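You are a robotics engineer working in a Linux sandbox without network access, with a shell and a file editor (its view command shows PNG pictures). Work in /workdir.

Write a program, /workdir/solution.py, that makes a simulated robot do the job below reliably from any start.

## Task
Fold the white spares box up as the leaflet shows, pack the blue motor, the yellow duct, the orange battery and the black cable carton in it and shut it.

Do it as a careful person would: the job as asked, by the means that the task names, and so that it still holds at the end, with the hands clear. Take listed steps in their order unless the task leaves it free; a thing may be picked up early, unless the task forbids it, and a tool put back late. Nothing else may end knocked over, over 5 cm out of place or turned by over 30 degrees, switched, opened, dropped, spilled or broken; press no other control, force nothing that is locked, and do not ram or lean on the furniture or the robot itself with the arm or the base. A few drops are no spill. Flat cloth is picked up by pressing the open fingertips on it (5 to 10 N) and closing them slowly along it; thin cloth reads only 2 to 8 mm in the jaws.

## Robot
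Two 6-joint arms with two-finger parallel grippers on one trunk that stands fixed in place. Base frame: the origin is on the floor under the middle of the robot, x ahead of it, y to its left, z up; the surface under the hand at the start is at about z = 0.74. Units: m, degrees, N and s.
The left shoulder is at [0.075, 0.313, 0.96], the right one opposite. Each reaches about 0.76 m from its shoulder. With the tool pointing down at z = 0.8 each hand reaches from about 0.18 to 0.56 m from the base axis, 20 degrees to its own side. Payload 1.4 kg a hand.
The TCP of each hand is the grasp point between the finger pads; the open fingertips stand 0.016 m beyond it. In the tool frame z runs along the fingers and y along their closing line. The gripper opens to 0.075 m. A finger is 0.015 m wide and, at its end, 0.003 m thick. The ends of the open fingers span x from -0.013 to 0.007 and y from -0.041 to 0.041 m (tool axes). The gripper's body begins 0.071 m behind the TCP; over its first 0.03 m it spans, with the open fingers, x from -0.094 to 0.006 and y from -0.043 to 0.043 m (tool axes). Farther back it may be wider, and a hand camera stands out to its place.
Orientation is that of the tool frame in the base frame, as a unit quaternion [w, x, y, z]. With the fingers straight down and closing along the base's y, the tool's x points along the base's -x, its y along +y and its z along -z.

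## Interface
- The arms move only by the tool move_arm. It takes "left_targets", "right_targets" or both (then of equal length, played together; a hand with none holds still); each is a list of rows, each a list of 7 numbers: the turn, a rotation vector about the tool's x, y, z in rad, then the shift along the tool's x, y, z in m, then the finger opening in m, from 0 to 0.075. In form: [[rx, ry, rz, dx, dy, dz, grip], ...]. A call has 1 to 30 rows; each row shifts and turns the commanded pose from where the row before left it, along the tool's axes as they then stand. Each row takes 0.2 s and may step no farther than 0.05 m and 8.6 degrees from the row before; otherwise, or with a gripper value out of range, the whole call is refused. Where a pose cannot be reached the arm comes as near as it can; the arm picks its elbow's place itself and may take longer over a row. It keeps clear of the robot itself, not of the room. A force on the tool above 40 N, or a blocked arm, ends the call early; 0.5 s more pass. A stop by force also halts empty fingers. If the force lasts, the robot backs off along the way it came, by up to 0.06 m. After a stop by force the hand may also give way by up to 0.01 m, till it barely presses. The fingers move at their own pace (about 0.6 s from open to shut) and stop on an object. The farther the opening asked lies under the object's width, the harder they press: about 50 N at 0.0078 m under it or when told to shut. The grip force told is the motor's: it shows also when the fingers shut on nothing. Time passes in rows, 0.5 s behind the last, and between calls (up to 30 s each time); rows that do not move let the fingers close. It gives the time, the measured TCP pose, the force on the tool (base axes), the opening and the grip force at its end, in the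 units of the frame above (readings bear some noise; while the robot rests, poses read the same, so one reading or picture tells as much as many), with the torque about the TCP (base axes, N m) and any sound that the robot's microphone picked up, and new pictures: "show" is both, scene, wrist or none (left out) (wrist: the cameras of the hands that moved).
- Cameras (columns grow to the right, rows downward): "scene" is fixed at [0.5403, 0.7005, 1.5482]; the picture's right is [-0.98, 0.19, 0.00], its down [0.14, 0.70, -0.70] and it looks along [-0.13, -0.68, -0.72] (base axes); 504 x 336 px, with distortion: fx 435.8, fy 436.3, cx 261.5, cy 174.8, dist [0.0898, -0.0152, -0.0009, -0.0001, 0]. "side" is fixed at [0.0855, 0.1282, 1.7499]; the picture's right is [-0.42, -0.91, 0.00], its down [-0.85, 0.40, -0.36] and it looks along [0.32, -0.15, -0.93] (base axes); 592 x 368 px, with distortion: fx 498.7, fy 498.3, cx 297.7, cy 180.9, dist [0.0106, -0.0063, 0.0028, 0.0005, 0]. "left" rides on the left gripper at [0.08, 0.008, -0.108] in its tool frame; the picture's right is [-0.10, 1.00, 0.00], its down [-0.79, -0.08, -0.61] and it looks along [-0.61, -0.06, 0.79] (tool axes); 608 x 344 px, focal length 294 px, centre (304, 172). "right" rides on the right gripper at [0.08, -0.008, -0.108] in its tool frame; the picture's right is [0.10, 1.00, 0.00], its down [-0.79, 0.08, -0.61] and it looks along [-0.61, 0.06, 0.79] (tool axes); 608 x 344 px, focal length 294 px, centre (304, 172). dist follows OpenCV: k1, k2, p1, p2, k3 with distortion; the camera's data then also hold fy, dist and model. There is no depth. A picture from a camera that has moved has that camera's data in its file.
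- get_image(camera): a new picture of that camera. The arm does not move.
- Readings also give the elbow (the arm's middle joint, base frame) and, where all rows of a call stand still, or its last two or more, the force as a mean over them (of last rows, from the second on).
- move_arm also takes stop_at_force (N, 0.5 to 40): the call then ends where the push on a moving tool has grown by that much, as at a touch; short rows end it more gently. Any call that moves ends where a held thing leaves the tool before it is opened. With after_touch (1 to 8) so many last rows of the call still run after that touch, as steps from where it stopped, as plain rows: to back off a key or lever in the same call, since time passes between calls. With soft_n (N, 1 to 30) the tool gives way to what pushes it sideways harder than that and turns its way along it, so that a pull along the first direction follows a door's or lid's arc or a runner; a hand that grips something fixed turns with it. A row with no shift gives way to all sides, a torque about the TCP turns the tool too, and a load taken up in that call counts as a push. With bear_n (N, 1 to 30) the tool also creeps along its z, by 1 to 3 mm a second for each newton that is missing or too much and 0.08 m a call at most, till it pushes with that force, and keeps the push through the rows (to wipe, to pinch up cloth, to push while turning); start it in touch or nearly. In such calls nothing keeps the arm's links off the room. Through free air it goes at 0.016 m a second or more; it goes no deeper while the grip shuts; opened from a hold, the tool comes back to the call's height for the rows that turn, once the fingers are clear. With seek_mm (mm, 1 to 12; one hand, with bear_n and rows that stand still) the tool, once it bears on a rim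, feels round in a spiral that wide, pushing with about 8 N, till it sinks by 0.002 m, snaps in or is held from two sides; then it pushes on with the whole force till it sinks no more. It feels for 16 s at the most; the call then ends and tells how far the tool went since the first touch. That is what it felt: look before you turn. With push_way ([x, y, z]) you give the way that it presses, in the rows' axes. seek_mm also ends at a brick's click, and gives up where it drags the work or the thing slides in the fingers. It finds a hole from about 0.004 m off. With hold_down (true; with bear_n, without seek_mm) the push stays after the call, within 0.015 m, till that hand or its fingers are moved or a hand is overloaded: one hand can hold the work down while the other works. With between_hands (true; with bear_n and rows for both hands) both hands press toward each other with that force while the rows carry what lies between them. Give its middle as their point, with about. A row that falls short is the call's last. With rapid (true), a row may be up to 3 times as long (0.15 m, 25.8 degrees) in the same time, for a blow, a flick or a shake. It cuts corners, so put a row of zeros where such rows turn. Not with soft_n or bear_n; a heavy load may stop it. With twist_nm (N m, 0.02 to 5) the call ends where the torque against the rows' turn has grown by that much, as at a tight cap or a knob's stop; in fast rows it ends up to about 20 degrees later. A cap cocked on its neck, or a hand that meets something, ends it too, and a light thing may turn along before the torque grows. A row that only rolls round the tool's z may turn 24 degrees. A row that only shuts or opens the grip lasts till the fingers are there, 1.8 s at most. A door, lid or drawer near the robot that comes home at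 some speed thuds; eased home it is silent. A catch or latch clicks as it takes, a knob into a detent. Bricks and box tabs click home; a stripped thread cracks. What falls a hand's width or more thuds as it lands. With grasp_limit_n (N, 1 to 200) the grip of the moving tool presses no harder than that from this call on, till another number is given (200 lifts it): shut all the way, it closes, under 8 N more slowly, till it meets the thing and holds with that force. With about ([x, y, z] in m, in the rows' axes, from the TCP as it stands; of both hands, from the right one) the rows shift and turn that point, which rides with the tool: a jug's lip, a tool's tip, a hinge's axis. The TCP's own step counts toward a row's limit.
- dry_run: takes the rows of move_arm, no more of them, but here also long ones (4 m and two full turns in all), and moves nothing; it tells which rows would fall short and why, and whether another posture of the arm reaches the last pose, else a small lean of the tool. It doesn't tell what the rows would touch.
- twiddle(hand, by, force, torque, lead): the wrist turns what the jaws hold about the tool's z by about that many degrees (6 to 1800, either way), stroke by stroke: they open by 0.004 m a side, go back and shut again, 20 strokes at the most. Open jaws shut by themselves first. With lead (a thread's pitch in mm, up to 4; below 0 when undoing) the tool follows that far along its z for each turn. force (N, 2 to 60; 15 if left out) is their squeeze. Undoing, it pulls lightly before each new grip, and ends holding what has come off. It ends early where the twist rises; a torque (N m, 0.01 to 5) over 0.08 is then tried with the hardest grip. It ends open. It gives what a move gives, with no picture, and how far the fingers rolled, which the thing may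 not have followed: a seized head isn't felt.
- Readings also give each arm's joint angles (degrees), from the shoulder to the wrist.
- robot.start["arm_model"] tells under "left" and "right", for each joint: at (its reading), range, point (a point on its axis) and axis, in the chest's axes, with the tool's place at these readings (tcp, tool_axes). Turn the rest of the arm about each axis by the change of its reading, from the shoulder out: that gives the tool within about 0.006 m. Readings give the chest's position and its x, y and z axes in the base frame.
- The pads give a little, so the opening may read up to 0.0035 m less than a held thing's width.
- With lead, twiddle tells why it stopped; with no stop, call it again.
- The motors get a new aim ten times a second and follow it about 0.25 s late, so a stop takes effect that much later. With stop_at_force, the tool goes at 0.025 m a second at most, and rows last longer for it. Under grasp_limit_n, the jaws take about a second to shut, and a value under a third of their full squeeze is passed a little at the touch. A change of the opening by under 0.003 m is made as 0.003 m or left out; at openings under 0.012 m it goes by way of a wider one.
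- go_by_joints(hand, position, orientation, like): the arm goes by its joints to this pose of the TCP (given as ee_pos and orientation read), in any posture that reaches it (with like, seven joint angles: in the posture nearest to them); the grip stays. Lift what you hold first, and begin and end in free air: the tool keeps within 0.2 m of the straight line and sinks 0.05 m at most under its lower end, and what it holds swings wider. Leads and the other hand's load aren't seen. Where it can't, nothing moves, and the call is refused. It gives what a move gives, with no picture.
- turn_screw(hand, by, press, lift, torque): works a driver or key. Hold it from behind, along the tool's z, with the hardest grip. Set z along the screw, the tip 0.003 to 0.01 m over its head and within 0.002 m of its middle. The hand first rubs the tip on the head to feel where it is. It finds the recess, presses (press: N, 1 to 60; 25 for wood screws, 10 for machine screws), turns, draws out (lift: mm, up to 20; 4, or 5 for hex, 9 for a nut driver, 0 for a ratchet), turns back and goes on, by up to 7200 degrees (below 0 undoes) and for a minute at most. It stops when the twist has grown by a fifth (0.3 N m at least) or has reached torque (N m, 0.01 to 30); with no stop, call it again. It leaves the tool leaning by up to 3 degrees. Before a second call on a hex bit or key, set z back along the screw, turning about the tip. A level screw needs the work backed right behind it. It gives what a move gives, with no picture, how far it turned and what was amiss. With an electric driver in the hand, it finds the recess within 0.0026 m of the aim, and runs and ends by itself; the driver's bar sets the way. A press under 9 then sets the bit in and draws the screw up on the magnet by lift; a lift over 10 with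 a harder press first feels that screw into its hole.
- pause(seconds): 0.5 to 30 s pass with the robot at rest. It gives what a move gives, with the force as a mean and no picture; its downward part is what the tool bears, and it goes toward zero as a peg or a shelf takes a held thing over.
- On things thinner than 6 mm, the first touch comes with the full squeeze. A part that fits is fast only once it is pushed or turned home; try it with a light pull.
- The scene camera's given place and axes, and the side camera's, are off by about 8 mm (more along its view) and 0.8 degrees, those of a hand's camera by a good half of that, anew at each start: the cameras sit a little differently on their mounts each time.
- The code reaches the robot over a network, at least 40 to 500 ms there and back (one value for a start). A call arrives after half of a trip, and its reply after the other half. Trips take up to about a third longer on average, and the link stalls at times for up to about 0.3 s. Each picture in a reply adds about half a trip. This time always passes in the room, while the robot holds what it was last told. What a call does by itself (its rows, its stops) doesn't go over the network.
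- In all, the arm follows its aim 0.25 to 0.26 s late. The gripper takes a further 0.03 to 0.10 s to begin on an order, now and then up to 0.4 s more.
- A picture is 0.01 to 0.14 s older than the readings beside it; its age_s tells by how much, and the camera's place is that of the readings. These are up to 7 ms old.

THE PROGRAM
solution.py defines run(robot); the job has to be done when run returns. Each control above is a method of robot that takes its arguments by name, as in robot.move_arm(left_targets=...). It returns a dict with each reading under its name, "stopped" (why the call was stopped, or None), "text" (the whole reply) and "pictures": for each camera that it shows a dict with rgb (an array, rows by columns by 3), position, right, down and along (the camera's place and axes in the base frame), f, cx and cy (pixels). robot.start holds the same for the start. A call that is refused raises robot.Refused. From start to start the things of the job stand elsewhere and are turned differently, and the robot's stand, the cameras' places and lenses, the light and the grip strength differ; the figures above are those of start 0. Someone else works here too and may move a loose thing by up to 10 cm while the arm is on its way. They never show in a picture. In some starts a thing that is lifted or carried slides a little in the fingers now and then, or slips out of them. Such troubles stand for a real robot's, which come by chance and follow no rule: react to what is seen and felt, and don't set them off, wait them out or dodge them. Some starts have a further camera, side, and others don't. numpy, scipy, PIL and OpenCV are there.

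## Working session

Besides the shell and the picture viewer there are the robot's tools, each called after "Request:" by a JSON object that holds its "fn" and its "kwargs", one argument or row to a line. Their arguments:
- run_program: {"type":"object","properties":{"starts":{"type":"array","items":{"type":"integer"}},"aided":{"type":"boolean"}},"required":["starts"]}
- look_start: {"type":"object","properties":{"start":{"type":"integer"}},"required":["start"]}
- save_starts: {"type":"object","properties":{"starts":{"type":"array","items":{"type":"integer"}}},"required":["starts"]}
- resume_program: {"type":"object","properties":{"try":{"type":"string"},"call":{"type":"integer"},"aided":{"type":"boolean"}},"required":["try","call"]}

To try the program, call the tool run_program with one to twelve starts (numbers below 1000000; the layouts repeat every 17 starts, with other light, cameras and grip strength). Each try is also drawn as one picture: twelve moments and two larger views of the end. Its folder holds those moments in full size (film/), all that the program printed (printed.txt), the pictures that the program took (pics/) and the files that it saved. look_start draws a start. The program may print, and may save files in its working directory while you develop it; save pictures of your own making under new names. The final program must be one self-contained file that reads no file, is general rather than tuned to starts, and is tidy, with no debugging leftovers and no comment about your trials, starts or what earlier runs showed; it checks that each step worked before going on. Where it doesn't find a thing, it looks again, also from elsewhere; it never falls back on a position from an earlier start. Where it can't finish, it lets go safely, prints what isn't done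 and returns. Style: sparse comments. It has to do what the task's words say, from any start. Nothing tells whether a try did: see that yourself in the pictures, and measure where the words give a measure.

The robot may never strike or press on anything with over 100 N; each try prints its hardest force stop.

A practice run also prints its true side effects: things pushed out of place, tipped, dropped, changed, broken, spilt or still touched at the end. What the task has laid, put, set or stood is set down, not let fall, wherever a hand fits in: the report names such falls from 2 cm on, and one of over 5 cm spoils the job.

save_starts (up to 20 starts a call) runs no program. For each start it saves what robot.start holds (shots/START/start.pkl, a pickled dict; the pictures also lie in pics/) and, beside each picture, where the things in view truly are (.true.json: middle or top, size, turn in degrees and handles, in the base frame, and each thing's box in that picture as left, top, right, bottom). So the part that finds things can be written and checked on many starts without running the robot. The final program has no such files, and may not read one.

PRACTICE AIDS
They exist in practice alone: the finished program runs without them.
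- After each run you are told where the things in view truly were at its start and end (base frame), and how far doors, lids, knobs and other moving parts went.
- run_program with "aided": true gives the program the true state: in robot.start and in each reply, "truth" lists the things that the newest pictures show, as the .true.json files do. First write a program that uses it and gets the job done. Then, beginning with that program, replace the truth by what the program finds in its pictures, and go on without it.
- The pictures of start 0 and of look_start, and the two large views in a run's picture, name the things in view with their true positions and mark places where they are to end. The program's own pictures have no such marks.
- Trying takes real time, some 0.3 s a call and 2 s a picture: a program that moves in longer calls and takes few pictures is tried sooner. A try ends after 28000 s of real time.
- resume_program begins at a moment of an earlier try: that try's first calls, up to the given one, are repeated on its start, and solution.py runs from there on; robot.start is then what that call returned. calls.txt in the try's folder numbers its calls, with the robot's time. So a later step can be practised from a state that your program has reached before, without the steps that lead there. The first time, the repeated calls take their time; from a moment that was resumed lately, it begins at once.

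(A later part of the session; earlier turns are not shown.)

```bash
cd /workdir; ls; wc -l src/*.py dev/*.py; cat mk.sh
```

```text
dev
mk.sh
old
pics
runs
shots
solution.py
src
start0
v
   157 src/a_kin.py
   338 src/b_rig.py
   125 src/c_box.py
   160 src/d_eye.py
   153 src/e_room.py
   197 src/f_survey.py
   484 src/g_skills.py
    22 dev/a2.py
    34 dev/a3.py
    36 dev/clear.py
    21 dev/dbg.py
    48 dev/e1.py
    34 dev/e2.py
    34 dev/e3.py
    34 dev/e4.py
    52 dev/e5.py
    32 dev/fake.py
    71 dev/fit0.py
     5 dev/g0.py
    51 dev/kin.py
   383 dev/lib.py
   130 dev/motion.py
     9 dev/q.py
    34 dev/shut_ok.py
    13 dev/stiff.py
    39 dev/tips.py
    23 dev/top.py
    28 dev/v1.py
    43 dev/v2.py
    15 dev/v3.py
    31 dev/v4.py
    32 dev/v5.py
    12 dev/v6.py
    13 dev/v7.py
    17 dev/v8.py
    12 dev/v9.py
  2922 total
#!/bin/bash
cat src/[a-z]_*.py dev/dbg.py "$@" > solution.py
```

```bash
cd /workdir; cat src/a_kin.py src/b_rig.py
```

```text
"""Folds the spares box, packs it and shuts it. Lengths are in mm, angles in degrees, forces in N."""
import re
from collections import namedtuple
from copy import copy

import cv2
import numpy as np
from scipy.ndimage import map_coordinates
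from scipy.optimize import least_squares, minimize
from scipy.signal import find_peaks
from scipy.spatial.transform import Rotation

X, Y, Z = np.eye(3)
TABLE = 740.0


class Trouble(Exception):
    pass


# ---- frames ----

def frame(R=None, p=(0, 0, 0)):
    T = np.eye(4)
    T[:3, 3] = p
    if R is not None:
        T[:3, :3] = R
    return T


def shift(*p):
    return frame(p=np.ravel(p))


def turn(axis, angle, about=(0, 0, 0)):
    x, y, z = np.asarray(axis, float) * np.radians(angle)
    a = np.sqrt(x * x + y * y + z * z) + 1e-12
    K = np.array([[0, -z, y], [z, 0, -x], [-y, x, 0]]) / a
    R = np.eye(3) + np.sin(a) * K + (1 - np.cos(a)) * K @ K
    return frame(R, about - R @ about)


def inv(T):
    return frame(T[:3, :3].T, -T[:3, :3].T @ T[:3, 3])


def at(T, points):
    return np.asarray(points, float) @ T[:3, :3].T + T[:3, 3]


def spin(T):
    return Rotation.from_matrix(T[:3, :3]).as_rotvec(degrees=True)


def nudge(v):
    return shift(v[:3]) @ turn(v[3:6], 1)


def blend(A, B, t):
    return frame((A @ turn(spin(inv(A) @ B), t))[:3, :3], A[:3, 3] + t * (B[:3, 3] - A[:3, 3]))


def unit(v):
    return np.asarray(v, float) / (np.linalg.norm(v) + 1e-12)


def heading(v):
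    return np.degrees(np.arctan2(v[1], v[0]))


def wrap(angle, period=360):
    return (angle + period / 2) % period - period / 2


def cos(angle):
    return np.cos(np.radians(angle))


def sin(angle):
    return np.sin(np.radians(angle))


def tool(p, yaw=0, lean=0, roll=0):
    """A tool pose; with all angles 0 the fingers point down and close along y."""
    return shift(p) @ turn(Z, yaw) @ turn(X, roll) @ turn(Y, 180 - lean)


# ---- the arms ----

LIMITS = np.array([[-148, 173], [-88, 118], [18, 175], [-88, 88], [2, 178], [-118, 118.]])
STIFFNESS = np.radians([80e3, 80e3, 80e3, 10e3, 10e3, 10e3])
STICK = np.array([0.46, 0.85, 0.62, 0.42, 0.42, 0.4])
BACKLASH = np.array([0.17, 0, 0, 0, 0, 0])
SHOULDER = np.array([60., -300, 960])
UPPER, FORE, FORE_BEND = 264, np.hypot(60, 245), heading([245, 60])
WRIST_TO_TCP = np.array([44, 0, 166.4])
TCP_TO_TIP = np.array([-3., 0, 16])
JOINTS = [(SHOULDER, Z), ((20, 0, 0), Y), ((0, 0, UPPER), Y), ((-60, 0, 245), Y), ((0, 0, 74), X), ((0, 0, 0), Z)]
ZERO = np.array([0, 0, 0, 0, 90, 0])


def links(side, q):
    """The frames of the six joints and of the TCP; side is 1 for the left arm and -1 for the right."""
    frames = [np.eye(4)]
    for (offset, axis), angle in zip(JOINTS, q - ZERO):
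        frames.append(frames[-1] @ shift(offset) @ turn(axis, angle))
    frames.append(frames[-1] @ shift(WRIST_TO_TCP))
    mirror = np.diag([1., -side, 1, 1])
    return [mirror @ T @ mirror for T in frames[1:]]


def solve(side, T):
    """Joint angles for a pose of the TCP; out of reach, the elbow is straight."""
    mirror = np.diag([1., -side, 1, 1])
    T = mirror @ T @ mirror
    w = at(T, -WRIST_TO_TCP) - SHOULDER
    M = turn(Z, -heading(w)) @ T
    pitch = heading([M[2, 2], M[0, 2]]) % 360
    out, up = np.hypot(w[0], w[1]) - 20 - 74 * sin(pitch), w[2] - 74 * cos(pitch)
    bend = np.degrees(np.arccos(np.clip((out ** 2 + up ** 2 - UPPER ** 2 - FORE ** 2) / (2 * UPPER * FORE), -1, 1)))
    lift = heading([up, out]) - heading([UPPER + FORE * cos(bend), FORE * sin(bend)])
    return np.array([heading(w), lift, bend + FORE_BEND, pitch - lift - bend - FORE_BEND,
                     np.degrees(np.arccos(np.clip(M[1, 2], -1, 1))), heading([M[1, 1], M[1, 0]])])


def droop(q):
    """How far the wrist hangs off what its motors tell."""
    return np.array([0, 0, 0, sin(q[1:4].sum()), 1.05 * cos(q[4]), 0])


def margin(q):
    return min((q - LIMITS[:, 0]).min(), (LIMITS[:, 1] - q).min())


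def jacobian(side, q):
    frames = links(side, q)
    tip = at(frames[-1], TCP_TO_TIP)
    axes = np.array([T[:3, :3] @ (axis * [-side, 1, -side]) for T, (_, axis) in zip(frames, JOINTS)])
    arms = tip - np.array([T[:3, 3] for T in frames[:6]])
    return np.c_[np.cross(axes, arms), axes].T


FINGER = np.array([(x, r, z, r) for z, r, xs in ((12, 4, (-5, 2)), (2, 4, (-18, -8, 2)), (-12, 7, (-29, -15, -1)),
                                                 (-28, 10, (-41, -22, -4)), (-48, 14, (-66, -37, -8))) for x in xs], float)
PALM = np.array([(x, y, -75, 17) for x in (-78, -55, -33, -10) for y in (-32, -11, 11, 32)], float)
WRIST = np.array([(-44, 0, z, 33) for z in (-110, -140, -170, -205)], float)
CAMERA = np.array([(20, 0, -105, 9), (40, 0, -105, 9), (60, 0, -105, 9), (83, 0, -115, 19)], float)
PLATE = np.array([(x, y, z, 0) for x in (-150, 158) for y in (-420, 420) for z in (860, 890)], float)


def body(frames, gap):
    """The arm as clusters of balls (x, y, z, radius): two fingers, palm, wrist, camera, forearm and upper arm."""
    finger = FINGER + [0, gap / 2, 0, 0]
    parts = [np.c_[at(frames[-1], balls[:, :3]), balls[:, 3]] for balls in (finger, finger * [1, -1, 1, 1], PALM, WRIST, CAMERA)]
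    parts[3] = np.r_[parts[3], [(*at(frames[3], (-62, 0, 70)), 36)]]
    return parts + [np.c_[np.linspace(frames[i][:3, 3], frames[i + 1][:3, 3], 6), np.linspace(*radii, 6)]
                    for i, radii in ((2, (62, 42)), (1, (55, 55)))]

Way = namedtuple('Way', 'pose grip force torque', defaults=(None, np.zeros(3), np.zeros(3)))


def as_way(way):
    return way if isinstance(way, Way) else Way(way)


def up(way, height, grip=None):
    way = as_way(way)
    return Way(shift(0, 0, height) @ way.pose, way.grip if grip is None else grip)


def play(force):
    """How far the readings run ahead of a loaded fingertip."""
    return np.array([2.2, 2.2, 0.7]) * force / np.hypot(np.linalg.norm(force), 2.5) + np.array([0.28, 0.28, 0.1]) * force


class Hand:
    """One arm. Its poses are those of the point between the fingertips, as it truly lies."""

    def __init__(self, name, reading):
        self.name = name
        self.side = 1 if name == 'left' else -1
        self.shoulder = SHOULDER * [1, -self.side, 1]
        self.aim = None
        self.read(reading)
        self.mount = inv(links(self.side, self.q)[-1] @ shift(TCP_TO_TIP)) @ lens(reading['pictures'][name])
        self.correct(np.zeros(18))
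        self.load = np.zeros((0, 4))
        self.grip = min(self.gap, 75)
        self.rest()

    def read(self, reading):
        w, *xyz = reading[self.name + '_orientation']
        R = Rotation.from_quat([*xyz, w]).as_matrix()
        self.q = self.motors = solve(self.side, frame(R, 1000 * np.array(reading[self.name + '_ee_pos'])))
        if self.aim is not None:
            self.q = self.motors - BACKLASH * np.tanh((self.aim - self.motors) / 0.12)
        self.gap = 1000 * reading[self.name + '_finger_gap']
        self.force = np.array(reading[self.name + '_force'])

    def correct(self, errors):
        """Takes in the joints' offsets and how far the arm's foot and the camera lie off their places."""
        self.offsets = errors[:6] + (0.3, 1.3, 0, 0, 0.3, 0)
        self.foot = shift(self.shoulder) @ nudge(errors[6:12] + (0, 0, 0, 0, -1.1, 0)) @ shift(-self.shoulder)
        self.camera = self.mount @ nudge(errors[12:])

    def rest(self):
        self.aim = self.motors.copy()
        self.goal = Way(self.pose(), self.grip)

    def pose(self, q=None):
        q = self.q if q is None else q
        return self.foot @ links(self.side, q + self.offsets + droop(q))[-1] @ shift(TCP_TO_TIP)

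    def eye(self, q=None):
        return self.pose(q) @ self.camera

    def body(self, q=None, gap=None):
        q = self.q if q is None else q
        return body([self.foot @ T for T in links(self.side, q + self.offsets + droop(q))], self.gap if gap is None else gap)

    def joints(self, pose):
        q = solve(self.side, inv(self.foot) @ pose @ shift(-TCP_TO_TIP)) - self.offsets
        return q - droop(q - droop(q))

    def slack(self, way):
        q = self.joints(way.pose)
        return min(margin(q), margin(q + self.bias(way, q)) + 2) if way.force.any() else margin(q)

    def nearest(self, pose):
        """Joint angles that come near a pose, be it in reach or not."""
        for lean in range(0, 45, 3):
            along = np.cross(pose[:3, 3] - self.shoulder, Z)
            q = self.joints(turn(unit(along), lean, pose[:3, 3]) @ pose)
            if q[2] > LIMITS[2, 0] + 4 and q[3] < LIMITS[3, 1] - 2:
                break
        return np.clip(q, LIMITS[:, 0] + 1.5, LIMITS[:, 1] - 1.5)

    def bias(self, way, q):
        """How far the soft joints' aims must lie off q to press as the way asks."""
        J = jacobian(self.side, q)
        return J.T @ np.r_[way.force, way.torque] / STIFFNESS + np.degrees(np.linalg.solve(J, np.r_[play(way.force), 0, 0, 0]))

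    def touch(self, point=(0, 0, 0)):
        """Where a point of the fingertips lies under the present load."""
        return at(self.pose(), point) - play(self.push())

    def push(self):
        """The force that the fingertips put on the world, from how far the joints have given way."""
        J = jacobian(self.side, self.q)[:3].T / (STIFFNESS * STICK)[:, None]
        return np.linalg.lstsq(J, (self.aim - self.q) / STICK, rcond=None)[0]

    def lead(self, ways):
        """Joint aims that run ahead of the ways by what the joints' friction holds back."""
        last = self.joints(self.goal.pose)
        ahead = np.clip(self.aim - last - self.bias(self.goal, last), -1.5 * STICK, 1.5 * STICK)
        aims = []
        for way in ways:
            q = self.joints(way.pose)
            ahead += np.clip(np.abs(q - last) / 0.25, 0, 1) * (np.sign(q - last) * STICK - ahead)
            aims.append(q + ahead + self.bias(way, q))
            last = q
        return aims

    def trimmed(self):
        """The joint aim that should take out the present error in free air."""
        error = self.joints(self.goal.pose) - self.q
        sign = np.sign(error)
        ahead = sign * np.clip(sign * (self.aim - self.q), 0.8 * STICK, 2.5 * STICK)
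        return np.where(np.abs(error) > 0.08, self.q + error + ahead, self.aim)

    def step(self, aim):
        return inv(links(self.side, self.aim)[-1]) @ links(self.side, aim)[-1]

    def row(self, aim, grip):
        aim = np.clip(aim, LIMITS[:, 0] + 0.1, LIMITS[:, 1] - 0.1)
        step, self.aim, self.grip = self.step(aim), aim, grip
        return [round(float(v), 7) for v in (*np.radians(spin(step)), *step[:3, 3] / 1000, np.clip(grip, 0, 75) / 1000)]


class Rig:
    """The robot, with what it knows of the room, the box and the parts."""

    def __init__(self, robot):
        self.robot = robot
        self.left, self.right = self.hands = [Hand(name, robot.start) for name in ('left', 'right')]
        self.eyes = {name: lens(picture) for name, picture in robot.start['pictures'].items() if name not in ('left', 'right')}
        self.room = self.box = None
        self.parts, self.packed = {}, {}
        self.doubt, self.heard = (), ''
        self.rehearsing, self.ease, self.swept = False, 1, []

    def other(self, hand):
        return self.left if hand is self.right else self.right

    def facing(self, crease):
        """The hand on whose side a panel lies."""
        return self.left if crease[1, 1] > 0 else self.right

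    def take(self, reply):
        for hand in self.hands:
            hand.read(reply)
        self.heard += ' '.join(re.findall(r'heard.*', reply['text']))
        self.reply = reply
        debug(self)
        return reply

    def pause(self, seconds):
        if not self.rehearsing:
            self.take(self.robot.pause(seconds=seconds))

    def view(self, name, picture=None):
        picture = picture or self.robot.get_image(camera=name)['pictures'][name]
        hand = next((h for h in self.hands if h.name == name), None)
        view = View(name, picture, hand.eye() if hand else self.eyes[name])
        view.hand, view.q = hand, hand and hand.q
        view.arms = [(h, h.q, h.gap) for h in self.hands]
        view.hide()
        return view

    def send(self, steps, jolts=0, **options):
        """Plays steps of {hand: (joint aim, grip)}. A stop drops both hands' aims; after a jolt they are taken up again."""
        while steps:
            moving = list(steps[0])
            rows, sent = {h: [] for h in moving}, [{h: (h.aim, h.grip) for h in self.hands}]
            while steps and len(sent) <= 30 and list(steps[0]) == moving:
                gone = [h.step(steps[0][h][0]) for h in moving]
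                parts = 1 + int(max(max(np.linalg.norm(T[:3, 3]) / 48, np.linalg.norm(spin(T)) / 8.3) for T in gone))
                step = steps.pop(0) if parts == 1 else {h: (h.aim + (q - h.aim) / parts, g) for h, (q, g) in steps[0].items()}
                for h in moving:
                    rows[h].append(h.row(*step[h]))
                sent.append(sent[-1] | step)
            reply = self.take(self.robot.move_arm(**{h.name + '_targets': rows[h] for h in moving}, show='none', **options))
            if reply['stopped'] or 'short by' in reply['text']:
                row = re.search(r'row (\d+)', reply['stopped'] or '')
                if not (row and jolts):
                    for hand in self.hands if reply['stopped'] else moving:
                        hand.rest()
                    raise Trouble(reply['stopped'] or 'the arm fell short')
                jolts -= 1
                for hand in self.hands:
                    hand.aim = hand.motors
                row = int(row[1])
                steps = [{h: (h.aim + t * (q - h.aim), g) for h, (q, g) in sent[row - 1].items()}
                         for t in np.linspace(0, 1, 11)[1:]] + sent[row:] + steps

    def move(self, paths, speed=120):
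        """Plays ways for one hand or, in step, for both."""
        ways = {h: [h.goal] for h in paths}
        for step in zip(*paths.values()):
            ends, count = dict(zip(paths, map(as_way, step))), 1
            for h, b in ends.items():
                a = ways[h][-1]
                b = ends[h] = b._replace(grip=a.grip if b.grip is None else b.grip)
                gone = inv(a.pose) @ b.pose
                far = np.linalg.norm(gone[:3, 3]) + 2.5 * np.linalg.norm(b.force - a.force)
                count = max(count, far / (0.2 * speed), abs(b.grip - a.grip) / max(0.2 * speed, 12),
                            np.linalg.norm(spin(gone)) / min(7, 0.12 * speed))
            count = int(np.ceil(count / (6 if self.rehearsing else 1) - 0.05))
            for h, b in ends.items():
                a = ways[h][-1]
                ways[h] += [Way(blend(a.pose, b.pose, t), *(u + t * (v - u) for u, v in zip(a[1:], b[1:])))
                            for t in np.arange(1, count + 1) / count]
        for h, path in ways.items():
            self.need(min(map(h.slack, path[1:])) / 5, f'the {h.name} hand cannot reach so far')
        if self.rehearsing:
            for step in list(zip(*ways.values()))[1:]:
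                self.imagine(dict(zip(paths, step)))
        else:
            aims = [zip(h.lead(path[1:]), [way.grip for way in path[1:]]) for h, path in ways.items()]
            pressing = any(way.force.any() or way.torque.any() for path in ways.values() for way in path)
            self.send([dict(zip(paths, step)) for step in zip(*aims)], jolts=3 if pressing else 0)
        for h in paths:
            h.goal = ways[h][-1]

    def settle(self, *hands, within=1.5):
        for _ in range(0 if self.rehearsing else 4):
            off = [h for h in hands if np.linalg.norm((h.pose() - h.goal.pose)[:3, 3]) > within]
            if off:
                self.send([{h: (h.trimmed(), h.grip) for h in off}])

    def squeeze(self, hand, grip, limit=200):
        if not self.rehearsing:
            self.send([{hand: (hand.aim, grip)}], jolts=3, grasp_limit_n=limit)
        hand.goal = hand.goal._replace(grip=grip)

    def clearance(self, postures, working=False):
        """The least room round hands in these (joint angles, opening); working fingers may touch the box and the table."""
        bodies = {h: np.vstack(h.body(*postures.get(h, ()))[:6]) for h in self.hands}
        a, b = bodies.values()
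        gaps = [(np.linalg.norm(a[:, None, :3] - b[:, :3], axis=2) - a[:, 3:] - b[:, 3]).min() + 8]
        for h in postures:
            balls = np.r_[np.c_[at(h.pose(postures[h][0]), h.load[:, :3]), h.load[:, 3]], bodies[h]]
            gaps.append(self.room_round(balls))
            balls = balls[len(h.load) + 2 * len(FINGER):] if working else balls
            heights = balls[:, 2] - TABLE - (0 if self.room else 70)
            gaps.append((np.minimum(heights, self.box.distance(balls[:, :3]) if self.box else np.inf) - balls[:, 3]).min())
        return min(gaps)

    def room_round(self, balls):
        points = balls[:, :3]
        apart = [np.linalg.norm(np.maximum(PLATE[0, :3] - points, points - PLATE[-1, :3]).clip(0), axis=1)]
        apart += [thing.distance(points) for thing in (self.room, *self.parts.values()) if thing]
        if self.rehearsing:
            self.swept = [*self.swept, balls[balls[:, 2] - balls[:, 3] < TABLE + 45]]
        return (np.min(apart, axis=0) - balls[:, 3]).min()

    def need(self, ease, what):
        """Ease is 1 for ample room and 0 for none; a rehearsal asks for some to spare."""
        self.ease = min(self.ease, ease)
        if ease < (0.2 if self.rehearsing else 0):
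            raise Trouble(what)

    def expect(self, fact, what):
        if not (fact or self.rehearsing):
            raise Trouble(what)

    def imagine(self, ways):
        for h, way in ways.items():
            h.q = h.aim = h.joints(way.pose)
            h.gap = way.grip
            self.need(way.pose[2, 3] > TABLE + 6 or self.room.bears(way.pose[:3, 3]), 'a finger would miss the table')
        self.need(self.clearance({h: (h.q, h.gap) for h in ways}, working=True) / 15, 'an arm would come too near something')

    def rehearse(self, skill, *how):
        """Goes through a skill in thought only; gives its ease and what it would sweep over."""
        kept = [(thing, copy(vars(thing))) for thing in (self, *self.hands)]
        self.rehearsing, self.ease, self.swept = True, 1, []
        self.parts, self.packed = copy(self.parts), copy(self.packed)
        try:
            skill(self, *how)
            return self.ease, self.swept
        except Trouble as trouble:
            WHY.append(str(trouble))
            return 0, self.swept
        finally:
            for thing, state in kept:
                vars(thing).update(state)

    def choose(self, skill, ways):
        """The first way in which a skill would go with ease, else the easiest, else None."""
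        best, most, wanted = None, 0, 1
        for how in ways:
            ease = self.rehearse(skill, *how)[0]
            if ease > most:
                best, most = how, ease
            wanted -= 0.05 if ease else 0.005 * bool(most)
            if most >= wanted:
                break
        return best

    def do(self, skill, *ways):
        how = self.choose(skill, ways)
        if how is None:
            raise Trouble(f'there is no room to {skill.__name__.replace("_", " ")}')
        skill(self, *how)

    def route(self, ends, height):
        """Joint angles and openings that take the hands up to a height, over and down to their ends, if all is clear."""
        corners = {}
        for h, end in ends.items():
            high = [h.nearest(up(T, TABLE + height - T[2, 3]).pose) if T[2, 3] < TABLE + height else h.joints(T)
                    for T in (h.goal.pose, end.pose)]
            grips = 2 * [h.goal.grip] + 2 * [h.goal.grip if end.grip is None else end.grip]
            corners[h] = np.c_[[h.joints(h.goal.pose), *high, h.joints(end.pose)], grips]
        path = [{h: c[0] for h, c in corners.items()}]
        for leg in range(3):
            gone = [inv(h.pose(c[leg, :6])) @ h.pose(c[leg + 1, :6]) for h, c in corners.items()]
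            count = max(max(np.linalg.norm(T[:3, 3]) / 40, np.linalg.norm(spin(T)) / 6.3) for T in gone)
            count = 2 * int(np.ceil(count - 0.02) + (leg == 1))
            path += [{h: c[leg] + (c[leg + 1] - c[leg]) * (i + 1) / count for h, c in corners.items()} for i in range(count)]
        room = lambda i: self.clearance({h: (v[:6], v[6]) for h, v in path[i].items()})
        first, last = room(0), room(-1)
        for i in np.random.default_rng(0).permutation(len(path)):
            if room(i) < min(12, first - 2 + 3 * i, last - 2 + 3 * (len(path) - 1 - i)):
                return None
        return {h: [Way(h.pose(step[h][:6]), step[h][6]) for step in path[2::2]] for h in ends}

    def travel(self, ends):
        """Takes hands through free air."""
        ends = {h: as_way(end) for h, end in ends.items()}
        for h, end in ends.items():
            self.need(h.slack(end) / 5, f'the {h.name} hand cannot reach so far')
        if self.rehearsing:
            self.imagine({h: end._replace(grip=h.goal.grip if end.grip is None else end.grip) for h, end in ends.items()})
            for h, end in ends.items():
                h.goal = Way(end.pose, h.gap)
            return
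        for height in (0, 75, 100, 130, 160, 200, 240, 280):
            route = self.route(ends, height)
            if route:
                return self.move(route, 240)
        if len(ends) == 1:
            raise Trouble('there is no free way for the hand')
        for h in sorted(ends, key=lambda h: h.side * (h.goal.pose - ends[h].pose)[1, 3]):
            self.travel({h: ends[h]})
```

```bash
cd /workdir; cat src/c_box.py src/d_eye.py src/e_room.py
```

```text
# ---- the box: x runs along the front wall, y toward the lid, z up from the table ----

CARD = 3.0
Panel = namedtuple('Panel', 'parent hinge out outline')


def whole(half):
    return half + [(-x, y) for x, y in half[::-1]]


def sided(name, parent, hinge, out, outline):
    return {word + name: Panel(parent.format(word), (s * hinge[0], hinge[1]), (s * out[0], out[1]),
                               [(s * x, y) for x, y in outline][::s]) for word, s in (('left ', -1), ('right ', 1))}


PANELS = {
    'base': Panel(None, (0, 0), (0, 0), whole([(101.5, -59.2), (101.5, 59.1)])),
    **sided('side', 'base', (101.5, 0), (1, 0), [(101.5, -56), (143, -56), (143, 56), (101.5, 56)]),
    **sided('front ear', '{}side', (122, -56), (0, -1), [(104.5, -56), (104.5, -109), (131, -109), (141, -90), (141, -56)]),
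    **sided('back ear', '{}side', (122, 56), (0, 1), [(141, 56), (141, 83), (130.5, 103), (105, 103), (105, 56)]),
    'front wall': Panel('base', (0, -59.2), (0, -1), whole([(103, -100.1), (103, -59.2)])),
    'wall top': Panel('front wall', (0, -100.1), (0, -1), whole([(98, -106.9), (98.5, -100.1)])),
    'inner wall': Panel('wall top', (0, -106.9), (0, -1),
                        whole([(38.5, -146), (40.5, -149.5), (71, -149.5), (73, -146), (96, -146), (98, -106.9)])),
    'back wall': Panel('base', (0, 59.1), (0, 1), whole([(102, 59.1), (102, 100.2)])),
    'lid': Panel('back wall', (0, 100.2), (0, 1), whole([(97, 100.2), (97, 208.3)])),
    **sided('wing', 'lid', (97, 154), (1, 0), [(97, 106.5), (103, 108), (110, 112.5), (119.5, 123), (130, 142), (130, 188), (97, 202)]),
    'flap': Panel('lid', (0, 208.3), (0, 1), whole([(91.5, 208.3), (80, 240.5)])),
}


NAMES = list(PANELS)
SIDES, WINGS = ['left side', 'right side'], ['left wing', 'right wing']
FRONT, TOP = ['front wall', 'wall top', 'inner wall'], ['back wall', 'lid', 'flap']


def flat_map():
    """Which panel lies at each half millimetre of the flat blank."""
    cells = np.full((1000, 1000), -1, np.int16)
    for k, panel in enumerate(PANELS.values()):
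        cv2.fillPoly(cells, [np.int32(np.round(2 * np.array(panel.outline) + 500))], k)
    return cells


FLAT = flat_map()


def panel_at(points):
    cells = np.clip(np.nan_to_num(2 * points[..., :2] + 500.5), 0, 999).astype(int)
    return FLAT[cells[..., 1], cells[..., 0]]


def rims():
    """Points round every panel, with their panel and their outward normal."""
    rows = []
    for k, panel in enumerate(PANELS.values()):
        corners = np.c_[panel.outline, np.zeros(len(panel.outline))]
        sense = np.sign(np.cross(corners, np.roll(corners, -1, 0))[:, 2].sum())
        for a, b in zip(corners, np.roll(corners, -1, 0)):
            count = int(np.linalg.norm(b - a) / 5)
            rows += [(k, a + (b - a) * (i + 0.5) / count, sense * np.cross(unit(b - a), Z)) for i in range(count)]
    return map(np.array, zip(*rows))


RIM_PANEL, RIM, RIM_OUT = rims()
RIM_CUT = panel_at(RIM + 0.8 * RIM_OUT) < 0
EXTENT = np.array([(np.min(p.outline, 0), np.max(p.outline, 0)) for p in PANELS.values()])


class Box:
    def __init__(self, pose, angles=()):
        self.pose = pose
        self.angles = {name: 0.0 for name in NAMES[1:]} | dict(angles)
        sheets = {'base': pose}
        for name, angle in self.angles.items():
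            parent, hinge, (x, y), _ = PANELS[name]
            sheets[name] = sheets[parent] @ turn((y, -x, 0), angle, (*hinge, CARD / 2))
        self.sheets = np.array(list(sheets.values()))

    def bent(self, angles):
        return Box(self.pose, self.angles | angles)

    def moved(self, pose):
        return Box(pose, self.angles)

    def crease(self, name):
        """A panel's frame in the middle of its crease: x along the crease, y out along the panel, z to its inner face."""
        _, hinge, (x, y), _ = PANELS[name]
        return self.sheets[NAMES.index(name)] @ frame(np.array([[y, x, 0], [-x, y, 0], [0, 0, 1]]), (*hinge, CARD / 2))

    def hinge(self, name):
        """The same, were the panel not bent."""
        return self.crease(name) @ turn(X, -self.angles[name])

    def placed(self, panels, points):
        """Where points of the flat blank lie now."""
        return np.einsum('nij,nj->ni', self.sheets[panels, :3, :3], points) + self.sheets[panels, :3, 3]

    def local(self, points):
        """The points as each panel sees them, in the frame of the flat blank."""
        return (np.atleast_2d(points) - self.sheets[:, None, :3, 3]) @ self.sheets[:, :3, :3]

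    def hits(self, eye, points):
        """For each panel and point: at which share of the way the line of sight meets the panel."""
        start, end = self.local(eye), self.local(points)
        share = (CARD * (start[..., 2] > 0) - start[..., 2]) / (end[..., 2] - start[..., 2] + 1e-9)
        met = panel_at(start + share[..., None] * (end - start)) == np.arange(len(NAMES))[:, None]
        return np.where(met & (share > 0), share, np.inf)

    def distance(self, points):
        local = self.local(points)
        beside = np.maximum(EXTENT[:, :1] - local[..., :2], local[..., :2] - EXTENT[:, 1:]).clip(0)
        return np.sqrt((beside ** 2).sum(2) + (local[..., 2] - CARD / 2) ** 2).min(0) - CARD / 2

    def rim(self):
        return self.placed(RIM_PANEL, RIM)


def spot(x, y, yaw=0):
    return shift(x, y, TABLE) @ turn(Z, yaw)


def where(pose):
    return np.array([*pose[:2, 3], heading(pose[:3, 0])])


# ---- seeing ----

CELL = 4
GRID = np.stack([*np.meshgrid(np.arange(80, 920, CELL), np.arange(-620, 620, CELL), indexing='ij')], -1)


def cell(points):
    """Row and column of the table's grid under the points."""
    index = np.round((np.asarray(points)[..., :2] - GRID[0, 0]) / CELL).astype(int)
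    return tuple(np.moveaxis(np.clip(index, 0, np.array(GRID.shape[:2]) - 1), -1, 0))


def lens(picture):
    return frame(np.array([picture[k] for k in ('right', 'down', 'along')]).T, 1000 * np.array(picture['position']))


class View:
    """One picture; eye is the pose of its camera."""

    def __init__(self, name, picture, eye):
        self.name, self.picture, self.eye = name, picture, eye
        self.rgb = np.asarray(picture['rgb'], np.float32)
        self.white = self.rgb.min(2)
        self.focal = np.array([picture['f'], picture.get('fy', picture['f'])])
        self.hidden = np.zeros(self.white.shape, np.float32)

    def pixels(self, points, eye=None):
        x, y, z = np.moveaxis(at(inv(self.eye if eye is None else eye), points), -1, 0)
        x, y = x / np.maximum(z, 1e-3), y / np.maximum(z, 1e-3)
        k1, k2, p1, p2, k3 = self.picture.get('dist', np.zeros(5))
        r = np.minimum(x * x + y * y, 1.2)
        gain = 1 + r * (k1 + r * (k2 + r * k3)) + 2 * (p1 * y + p2 * x)
        uv = np.stack([x * gain + p2 * r, y * gain + p1 * r], -1) * self.focal + [self.picture['cx'], self.picture['cy']]
        return np.where(z[..., None] > 15, uv.clip(-9e3, 9e3) - 0.5, -1e4)

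    def hide(self, more=()):
        """Masks the robot and more clusters of balls."""
        self.hidden[:] = 0
        for balls in [part for hand, q, gap in self.arms for part in hand.body(q, gap)] + [PLATE, *more]:
            uv = self.pixels(balls[:, None, :3] + (1.1 * balls[:, None, 3:] + 3) * AROUND).reshape(-1, 2)
            if (uv[:, 0] > -1e4).sum() > 2:
                cv2.fillConvexPoly(self.hidden, cv2.convexHull(np.int32(uv[uv[:, 0] > -1e4])), 1)

    def sample(self, image, uv):
        return map_coordinates(image, [uv[..., 1], uv[..., 0]], order=1, cval=np.nan)

    def open(self, uv):
        return self.sample(self.hidden, uv) == 0

    def from_above(self, height=0):
        """The picture laid on the table's grid, with NaN where it shows nothing of it."""
        uv = np.float32(self.pixels(np.dstack([GRID, np.full(GRID.shape[:2], TABLE + height)])))
        return np.where(self.open(uv)[..., None], cv2.remap(self.rgb, uv, None, cv2.INTER_LINEAR), np.nan)


AROUND = np.array([unit(np.array(v) - 1) for v in np.ndindex(3, 3, 3)])
Edges = namedtuple('Edges', 'panels points uv normals')


def edges(view, box):
    """Where the picture should step from white card to a cut edge or to the table."""
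    eye = view.eye[:3, 3]
    upper = (box.local(eye)[RIM_PANEL, 0, 2] > CARD / 2)[:, None]
    near, far = RIM + CARD * Z * upper, RIM + CARD * Z * ~upper
    points = box.placed(RIM_PANEL, near)
    ray = points - eye
    reach = np.linalg.norm(ray, axis=1)
    across = np.cross(box.placed(RIM_PANEL, near + np.cross(Z, RIM_OUT)) - points, ray)
    across *= np.sign((across * (box.placed(RIM_PANEL, near + RIM_OUT) - points)).sum(1))[:, None]
    across *= (reach / view.focal[0] / (np.linalg.norm(across, axis=1) + 1e-9))[:, None]
    strip = ((box.placed(RIM_PANEL, far) - points) * across).sum(1) / ((across ** 2).sum(1) + 1e-9)
    inner, outer = (box.hits(eye, points + across * s[:, None]) for s in (np.full(len(RIM), -1.5), strip.clip(0) + 1.5))
    others = np.where(np.arange(len(NAMES))[:, None] == RIM_PANEL, np.inf, np.minimum(inner, outer))
    free = others.min(0) > 1 - 5 / reach
    inner, outer, dark = np.isfinite(inner.min(0)), np.isfinite(outer.min(0)), RIM_CUT & (strip > 0.9)
    first, second = free & inner & (dark | ~outer), free & dark & outer
    panels, flat = np.r_[RIM_PANEL[first], RIM_PANEL[second]], np.r_[near[first], far[second]]
    points, along = box.placed(panels, flat), np.cross(Z, np.r_[RIM_OUT[first], RIM_OUT[second]])
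    uv = view.pixels(points)
    normals = (view.pixels(box.placed(panels, flat + along)) - uv)[:, ::-1] * [1, -1]
    normals *= np.sign((normals * (view.pixels(points + np.r_[across[first], -across[second]]) - uv)).sum(1))[:, None]
    normals /= np.linalg.norm(normals, axis=1)[:, None] + 1e-9
    seen = view.open(uv + 3 * normals) & view.open(uv - 3 * normals) & normals.any(1)
    return Edges(panels[seen], flat[seen], uv[seen], normals[seen])


def steps(view, found, radius):
    """The fall in brightness across each edge, at offsets up to radius, and these offsets."""
    offsets = np.arange(-radius - 1, radius + 1.1, 0.5)
    line = view.sample(view.white, found.uv[:, None] + offsets[:, None] * found.normals[:, None])
    inside, outside = line[:, :-4], line[:, 4:]
    lit = np.clip(3 * inside / np.nanmax(np.c_[line, np.ones(len(line))], 1)[:, None] - 1.4, 0, 1)
    return np.nan_to_num(lit * (inside - outside) / (inside + 20)), offsets[2:-2]


def support(view, box, radius=1.5):
    """How well the picture bears out each edge, from -1 to 1."""
    found = edges(view, box)
    return found.panels, np.clip(steps(view, found, radius)[0].max(1, initial=0) / 0.1 - 1, -1, 1)


def match(view, box, radius):
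    """The edges, moved to where the picture has them."""
    found = edges(view, box)
    fall, offsets = steps(view, found, radius + 1)
    best = offsets[(fall * (1 - 0.5 * np.abs(offsets) / (radius + 2))).argmax(1)][:, None]
    peak = np.where(np.abs(offsets - best) < 1.6, fall, 0)
    weight = (peak - 0.4 * peak.max(1)[:, None]).clip(0) + 1e-9
    moved = found._replace(uv=found.uv + found.normals * ((weight @ offsets) / weight.sum(1))[:, None])
    return Edges(*(column[peak.max(1) > 0.08] for column in moved))


def refine(views, model, x, sigma, radii, extra=tuple):
    """Fits x, which is expected within sigma of zero; model(x) gives the box and the cameras' poses."""
    for radius in radii:
        box, eyes = model(x)
        for view, eye in zip(views, eyes):
            view.eye = eye
        found = [match(view, box, radius) for view in views]

        def misses(x):
            box, eyes = model(x)
            return np.concatenate([((view.pixels(box.placed(e.panels, e.points), eye) - e.uv) * e.normals).sum(1)
                                   for view, eye, e in zip(views, eyes, found)] + [extra(), x / sigma])

        miss = misses(x)
        J = np.array([(misses(x + 0.01 * row) - miss) / 0.01 for row in np.diag(sigma)]).T
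        count, step, weight = sum(len(e.uv) for e in found), np.zeros(len(x)), np.ones(len(miss))
        for slack in radius * np.array([1, 0.6, 0.4, 0.3, 0.25, 0.25]):
            weight[:count] = 0.3 / (1 + ((miss + J @ step)[:count] / slack) ** 2) / max(slack, 0.6) ** 2
            information = J.T @ (J * weight[:, None])
            step = -np.linalg.solve(information, J.T @ (weight * miss))
        x = x + step * sigma
    for view, eye in zip(views, model(x)[1]):
        view.eye = eye
    return x, sigma * np.sqrt(np.diag(np.linalg.inv(information)))


def search(views, box, yaws):
    """For each turn the place where the box fits the pictures best, the likeliest first."""
    maps, rough = [], []
    for view in views:
        white = view.from_above(CARD).min(2)
        table, card = np.nanpercentile(white[30:140, 80:240], [35, 93])
        maps.append(np.float32(np.nan_to_num(np.clip(4 * (white - table) / (card - table + 1) - 1.6, -1, 1))))
    for yaw in yaws:
        turned, score = box.moved(spot(*box.pose[:2, 3], yaw)), 0
        for view, white in zip(views, maps):
            rim, eye, shape = turned.rim(), view.eye[:3, 3], np.zeros((161, 161), np.float32)
            rim = eye + (rim - eye) * (eye[2] - TABLE - CARD) / (eye[2] - rim[:, 2:])
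            for k in range(len(NAMES)):
                corners = (rim[RIM_PANEL == k, :2] - box.pose[:2, 3])[:, ::-1] / CELL + 80
                cv2.fillConvexPoly(shape, cv2.convexHull(np.int32(corners.round())), 1)
            halo = cv2.dilate(shape, np.ones((9, 9))) - shape
            score = score + cv2.filter2D(white, -1, shape / shape.sum() - halo / halo.sum(), borderType=cv2.BORDER_CONSTANT)
        score = np.where((np.abs(GRID - (400, 0)) < (230, 280)).all(2), score, -9)
        rough.append((score.max(), *GRID.reshape(-1, 2)[score.argmax()], yaw))
    return [box.moved(spot(*place)) for _, *place in sorted(rough, reverse=True)]


# ---- the table and what stands on it ----

FLOOR = np.dstack([GRID, np.full(GRID.shape[:2], TABLE)])


def middle_of(values, axis):
    return np.ma.median(np.ma.masked_invalid(values), axis).filled(np.nan)


def apart_from(thing):
    return thing.distance(FLOOR.reshape(-1, 3)).reshape(GRID.shape[:2])


def table_edge(lines, places):
    """The innermost place at which the pictures change colour along a whole line."""
    steps = np.log(lines[:, 2:] / lines[:, :-2])
    step = np.where(np.isfinite(steps[..., 0]).sum(2) > 30, np.abs(middle_of(steps, 2)).sum(2), np.nan)
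    step = np.nan_to_num(middle_of(step, 0))
    return places[max(find_peaks(step, prominence=0.15)[0], default=-1) + 1]


class Room:
    def __init__(self, views, box, parts=()):
        for view in views:
            view.hide([part.balls() for part in parts])
        blank = apart_from(box)
        maps = np.array([view.from_above() + 8 for view in views])
        names = np.array([view.name for view in views])
        self.greys = {name: middle_of(maps[names == name][:, np.abs(blank - 35) < 25].reshape(-1, 3), 0) for name in set(names)}
        maps /= np.array([self.greys[name] for name in names])[:, None, None]
        maps[:, blank < 8] = np.nan
        self.near = table_edge(maps[:, 10:80, 85:255], GRID[10:80, 0, 0])
        self.right = table_edge(maps[:, 45:130, 10:105].swapaxes(1, 2), GRID[0, 10:105, 1])
        plain = (np.abs(np.log(maps.mean(3)) + 0.1) < 0.4) & (maps.max(3) < 1.13 * maps.min(3))
        seen = np.isfinite(maps[..., 0])
        self.bare = np.any([cv2.erode(np.uint8(p | ~s), np.ones((3, 3))) & s for p, s in zip(plain, seen)], 0) | (blank < 14)
        for part in parts:
            self.bare |= apart_from(part) < 16
        filled = ~self.bare & (seen.any(0) | (GRID[..., 0] > 560)) & self.bears(FLOOR)
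        filled = cv2.morphologyEx(np.uint8(filled), cv2.MORPH_OPEN, np.ones((3, 3)))
        filled |= np.maximum.accumulate(cv2.morphologyEx(filled, cv2.MORPH_OPEN, np.ones((1, 55))) & (GRID[..., 0] > 480), 0)
        self.apart = CELL * (cv2.distanceTransform(1 - filled, cv2.DIST_L2, 5) - cv2.distanceTransform(filled, cv2.DIST_L2, 5))

    def bears(self, points, spare=8):
        return (points[..., 0] > self.near + spare) & (points[..., 1] > self.right + spare)

    def distance(self, points):
        """Things are taken to be steep hills on their footprints."""
        beside, height = self.apart[cell(points)], points[:, 2] - TABLE
        return np.max([beside, (1.8 * beside + height - 20) / 2.06, height - 280], 0)


Kind = namedtuple('Kind', 'size layers tint berth')  # layers: height and inset; tint: log of red and blue over green
KINDS = {'black cable carton': Kind((68, 28, 18), [(0, 0), (18, 0)], None, (12, 4, 90)),
         'orange battery': Kind((68, 20, 20), [(0, 4), (4, 0.5), (16, 0.5), (20, 4)], (0.8, -0.8), (-22, 4, 90)),
         'yellow duct': Kind((48, 48, 26), [(0, -2), (2, -2), (26, 2)], (0.2, -1.3), (62, 2, 0)),
         'blue motor': Kind((50, 50, 28), [(0, 0), (28, 0)], (-0.55, 0.45), (-64, 2, 0))}


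class Part:
    """A thing to pack; its frame lies under its middle, x along its length."""

    def __init__(self, name, pose):
        self.name, self.pose = name, pose
        self.size = np.array(KINDS[name].size, float)
        self.round = self.size[0] == self.size[1]

    def points(self):
        angles = np.arange(0, 360, 15)
        ring = np.c_[cos(angles), sin(angles)] if self.round else np.array([(-1, -1), (-1, 1), (1, -1), (1, 1)])
        return at(self.pose, np.vstack([np.c_[ring * (self.size[:2] / 2 - inset), np.full(len(ring), z)]
                                        for z, inset in KINDS[self.name].layers]))

    def balls(self):
        length, width, height = self.size
        points = [(x * (length - width) / 2, 0, height / 2) for x in (-1, 0, 1)]
        return np.c_[at(self.pose, points), np.full(3, width / 2 + 2)]

    def distance(self, points):
        local = np.abs(at(inv(self.pose), points) - Z * self.size / 2)
        if self.round:
            local[:, 0], local[:, 1] = np.hypot(local[:, 0], local[:, 1]), 0
        return np.linalg.norm((local - self.size / 2).clip(0), axis=1)


def tinted(view, grey, name):
    """How much each pixel has the part's colour, from 0 to 1, or NaN where the robot is."""
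    rgb = (view.rgb + 8) / grey
    hue, tint = np.log(rgb[..., ::2] / rgb[..., 1:2]), KINDS[name].tint
    if tint is None:
        share = ((0.78 - rgb.max(2)) / 0.28).clip(0, 1) * (2 - 7 * np.linalg.norm(hue, axis=2)).clip(0, 1)
    else:
        along, across = np.moveaxis(hue @ np.array([tint, (-tint[1], tint[0])]).T / np.dot(tint, tint), 2, 0)
        share = (2 * along - 0.3).clip(0, 1) * (2 - 4.5 * np.abs(across) / (np.abs(along) + 0.05)).clip(0, 1)
    size = int(np.clip(5 * view.focal[0] / (view.eye[2, 3] - TABLE), 2, 8)) * 2 + 1
    share = cv2.morphologyEx(cv2.medianBlur(np.float32(share), 3), cv2.MORPH_CLOSE, np.ones((size, size)))
    return np.where(view.hidden > 0, np.nan, share)


def likeness(views, images, part, reach):
    """How sharply the part's colour ends at its outline, from 0 to 1."""
    points, total, weight = part.points(), 0, 1e-3
    for view, image in zip(views, images):
        uv = view.pixels(points)
        scale = view.focal[0] / np.linalg.norm(points.mean(0) - view.eye[:3, 3])
        ring = cv2.convexHull(np.float32(uv))[:, 0]
        if len(ring) > 2 and uv.min() > -500:
            ring = np.r_[ring, ring[:1]]
            length = np.r_[0, np.cumsum(np.linalg.norm(np.diff(ring, axis=0), axis=1))]
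            ring = np.array([np.interp(np.linspace(0, length[-1], 49), length, column) for column in ring.T]).T
            normals = np.diff(ring, axis=0)[:, ::-1] * [1, -1] * 48 / length[-1]
            offsets = max(reach * scale, 1.5) * np.array([-1, -0.4, 0.4, 1])
            fall = view.sample(image, (ring[1:] + ring[:-1])[:, None] / 2 + offsets[:, None] * normals[:, None]) @ [1, 1, -1, -1]
            total += scale * np.nansum(fall) / 96
            weight += scale * (0.9 * np.isfinite(fall).mean() + 0.1 * np.isfinite(fall).any())
    return total / weight


def find_part(rig, views, name):
    """The part as the pictures show it, or None; it is sought where it was, then all over the table."""
    images = [tinted(view, rig.room.greys[view.name], name) for view in views]

    def fitted(x, y, yaw, floor):
        part = lambda v: Part(name, shift(0, 0, floor) @ spot(*v))
        v = np.array([x, y, yaw], float)
        for reach in (7, 2.5):
            v = minimize(lambda v: -likeness(views, images, part(v), reach), v, method='Nelder-Mead',
                         options=dict(initial_simplex=v + reach * np.r_[np.eye(3), [np.zeros(3)]], xatol=0.3, fatol=0.01)).x
        return likeness(views, images, part(v), 4), part(v)

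    found = []
    if name in rig.parts:
        found.append(fitted(*where(rig.parts[name].pose), rig.parts[name].pose[2, 3] - TABLE))
    if not found or found[0][0] < 0.5:
        shares = np.array([view.sample(image, view.pixels(FLOOR + 12 * Z)) for view, image in zip(views, images)])
        votes = np.float32(np.nansum(shares, 0) / (np.isfinite(shares).sum(0) + 0.5))
        round_it = FLOOR[:25, :25].reshape(-1, 3)
        stencils = [Part(name, spot(*GRID[12, 12], yaw)).distance(round_it).reshape(25, 25) for yaw in range(0, 180, 15)]
        fits = np.array([cv2.filter2D(votes, -1, (d < 1) / (d < 1).sum() - (np.abs(d - 10) < 5) / (np.abs(d - 10) < 5).sum()) for d in stencils])
        fits *= rig.room.bears(FLOOR, 0) & (GRID[..., 0] < 760) & (np.abs(GRID[..., 1]) < 520)
        for other in rig.parts.values():
            fits *= (other.name == name) | (apart_from(other) > 3)
        for _ in range(3):
            k, *index = np.unravel_index(fits.argmax(), fits.shape)
            found.append(fitted(*GRID[tuple(index)], 15 * k, 0))
            fits *= np.linalg.norm(GRID - GRID[tuple(index)], axis=2) > 50
            if found[-1][0] > 0.48:
                break
    score, part = max(found, key=lambda pair: pair[0])
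    SCORES[name] = [round(s, 2) for s, _ in found]
    return part if score > 0.35 else None
```

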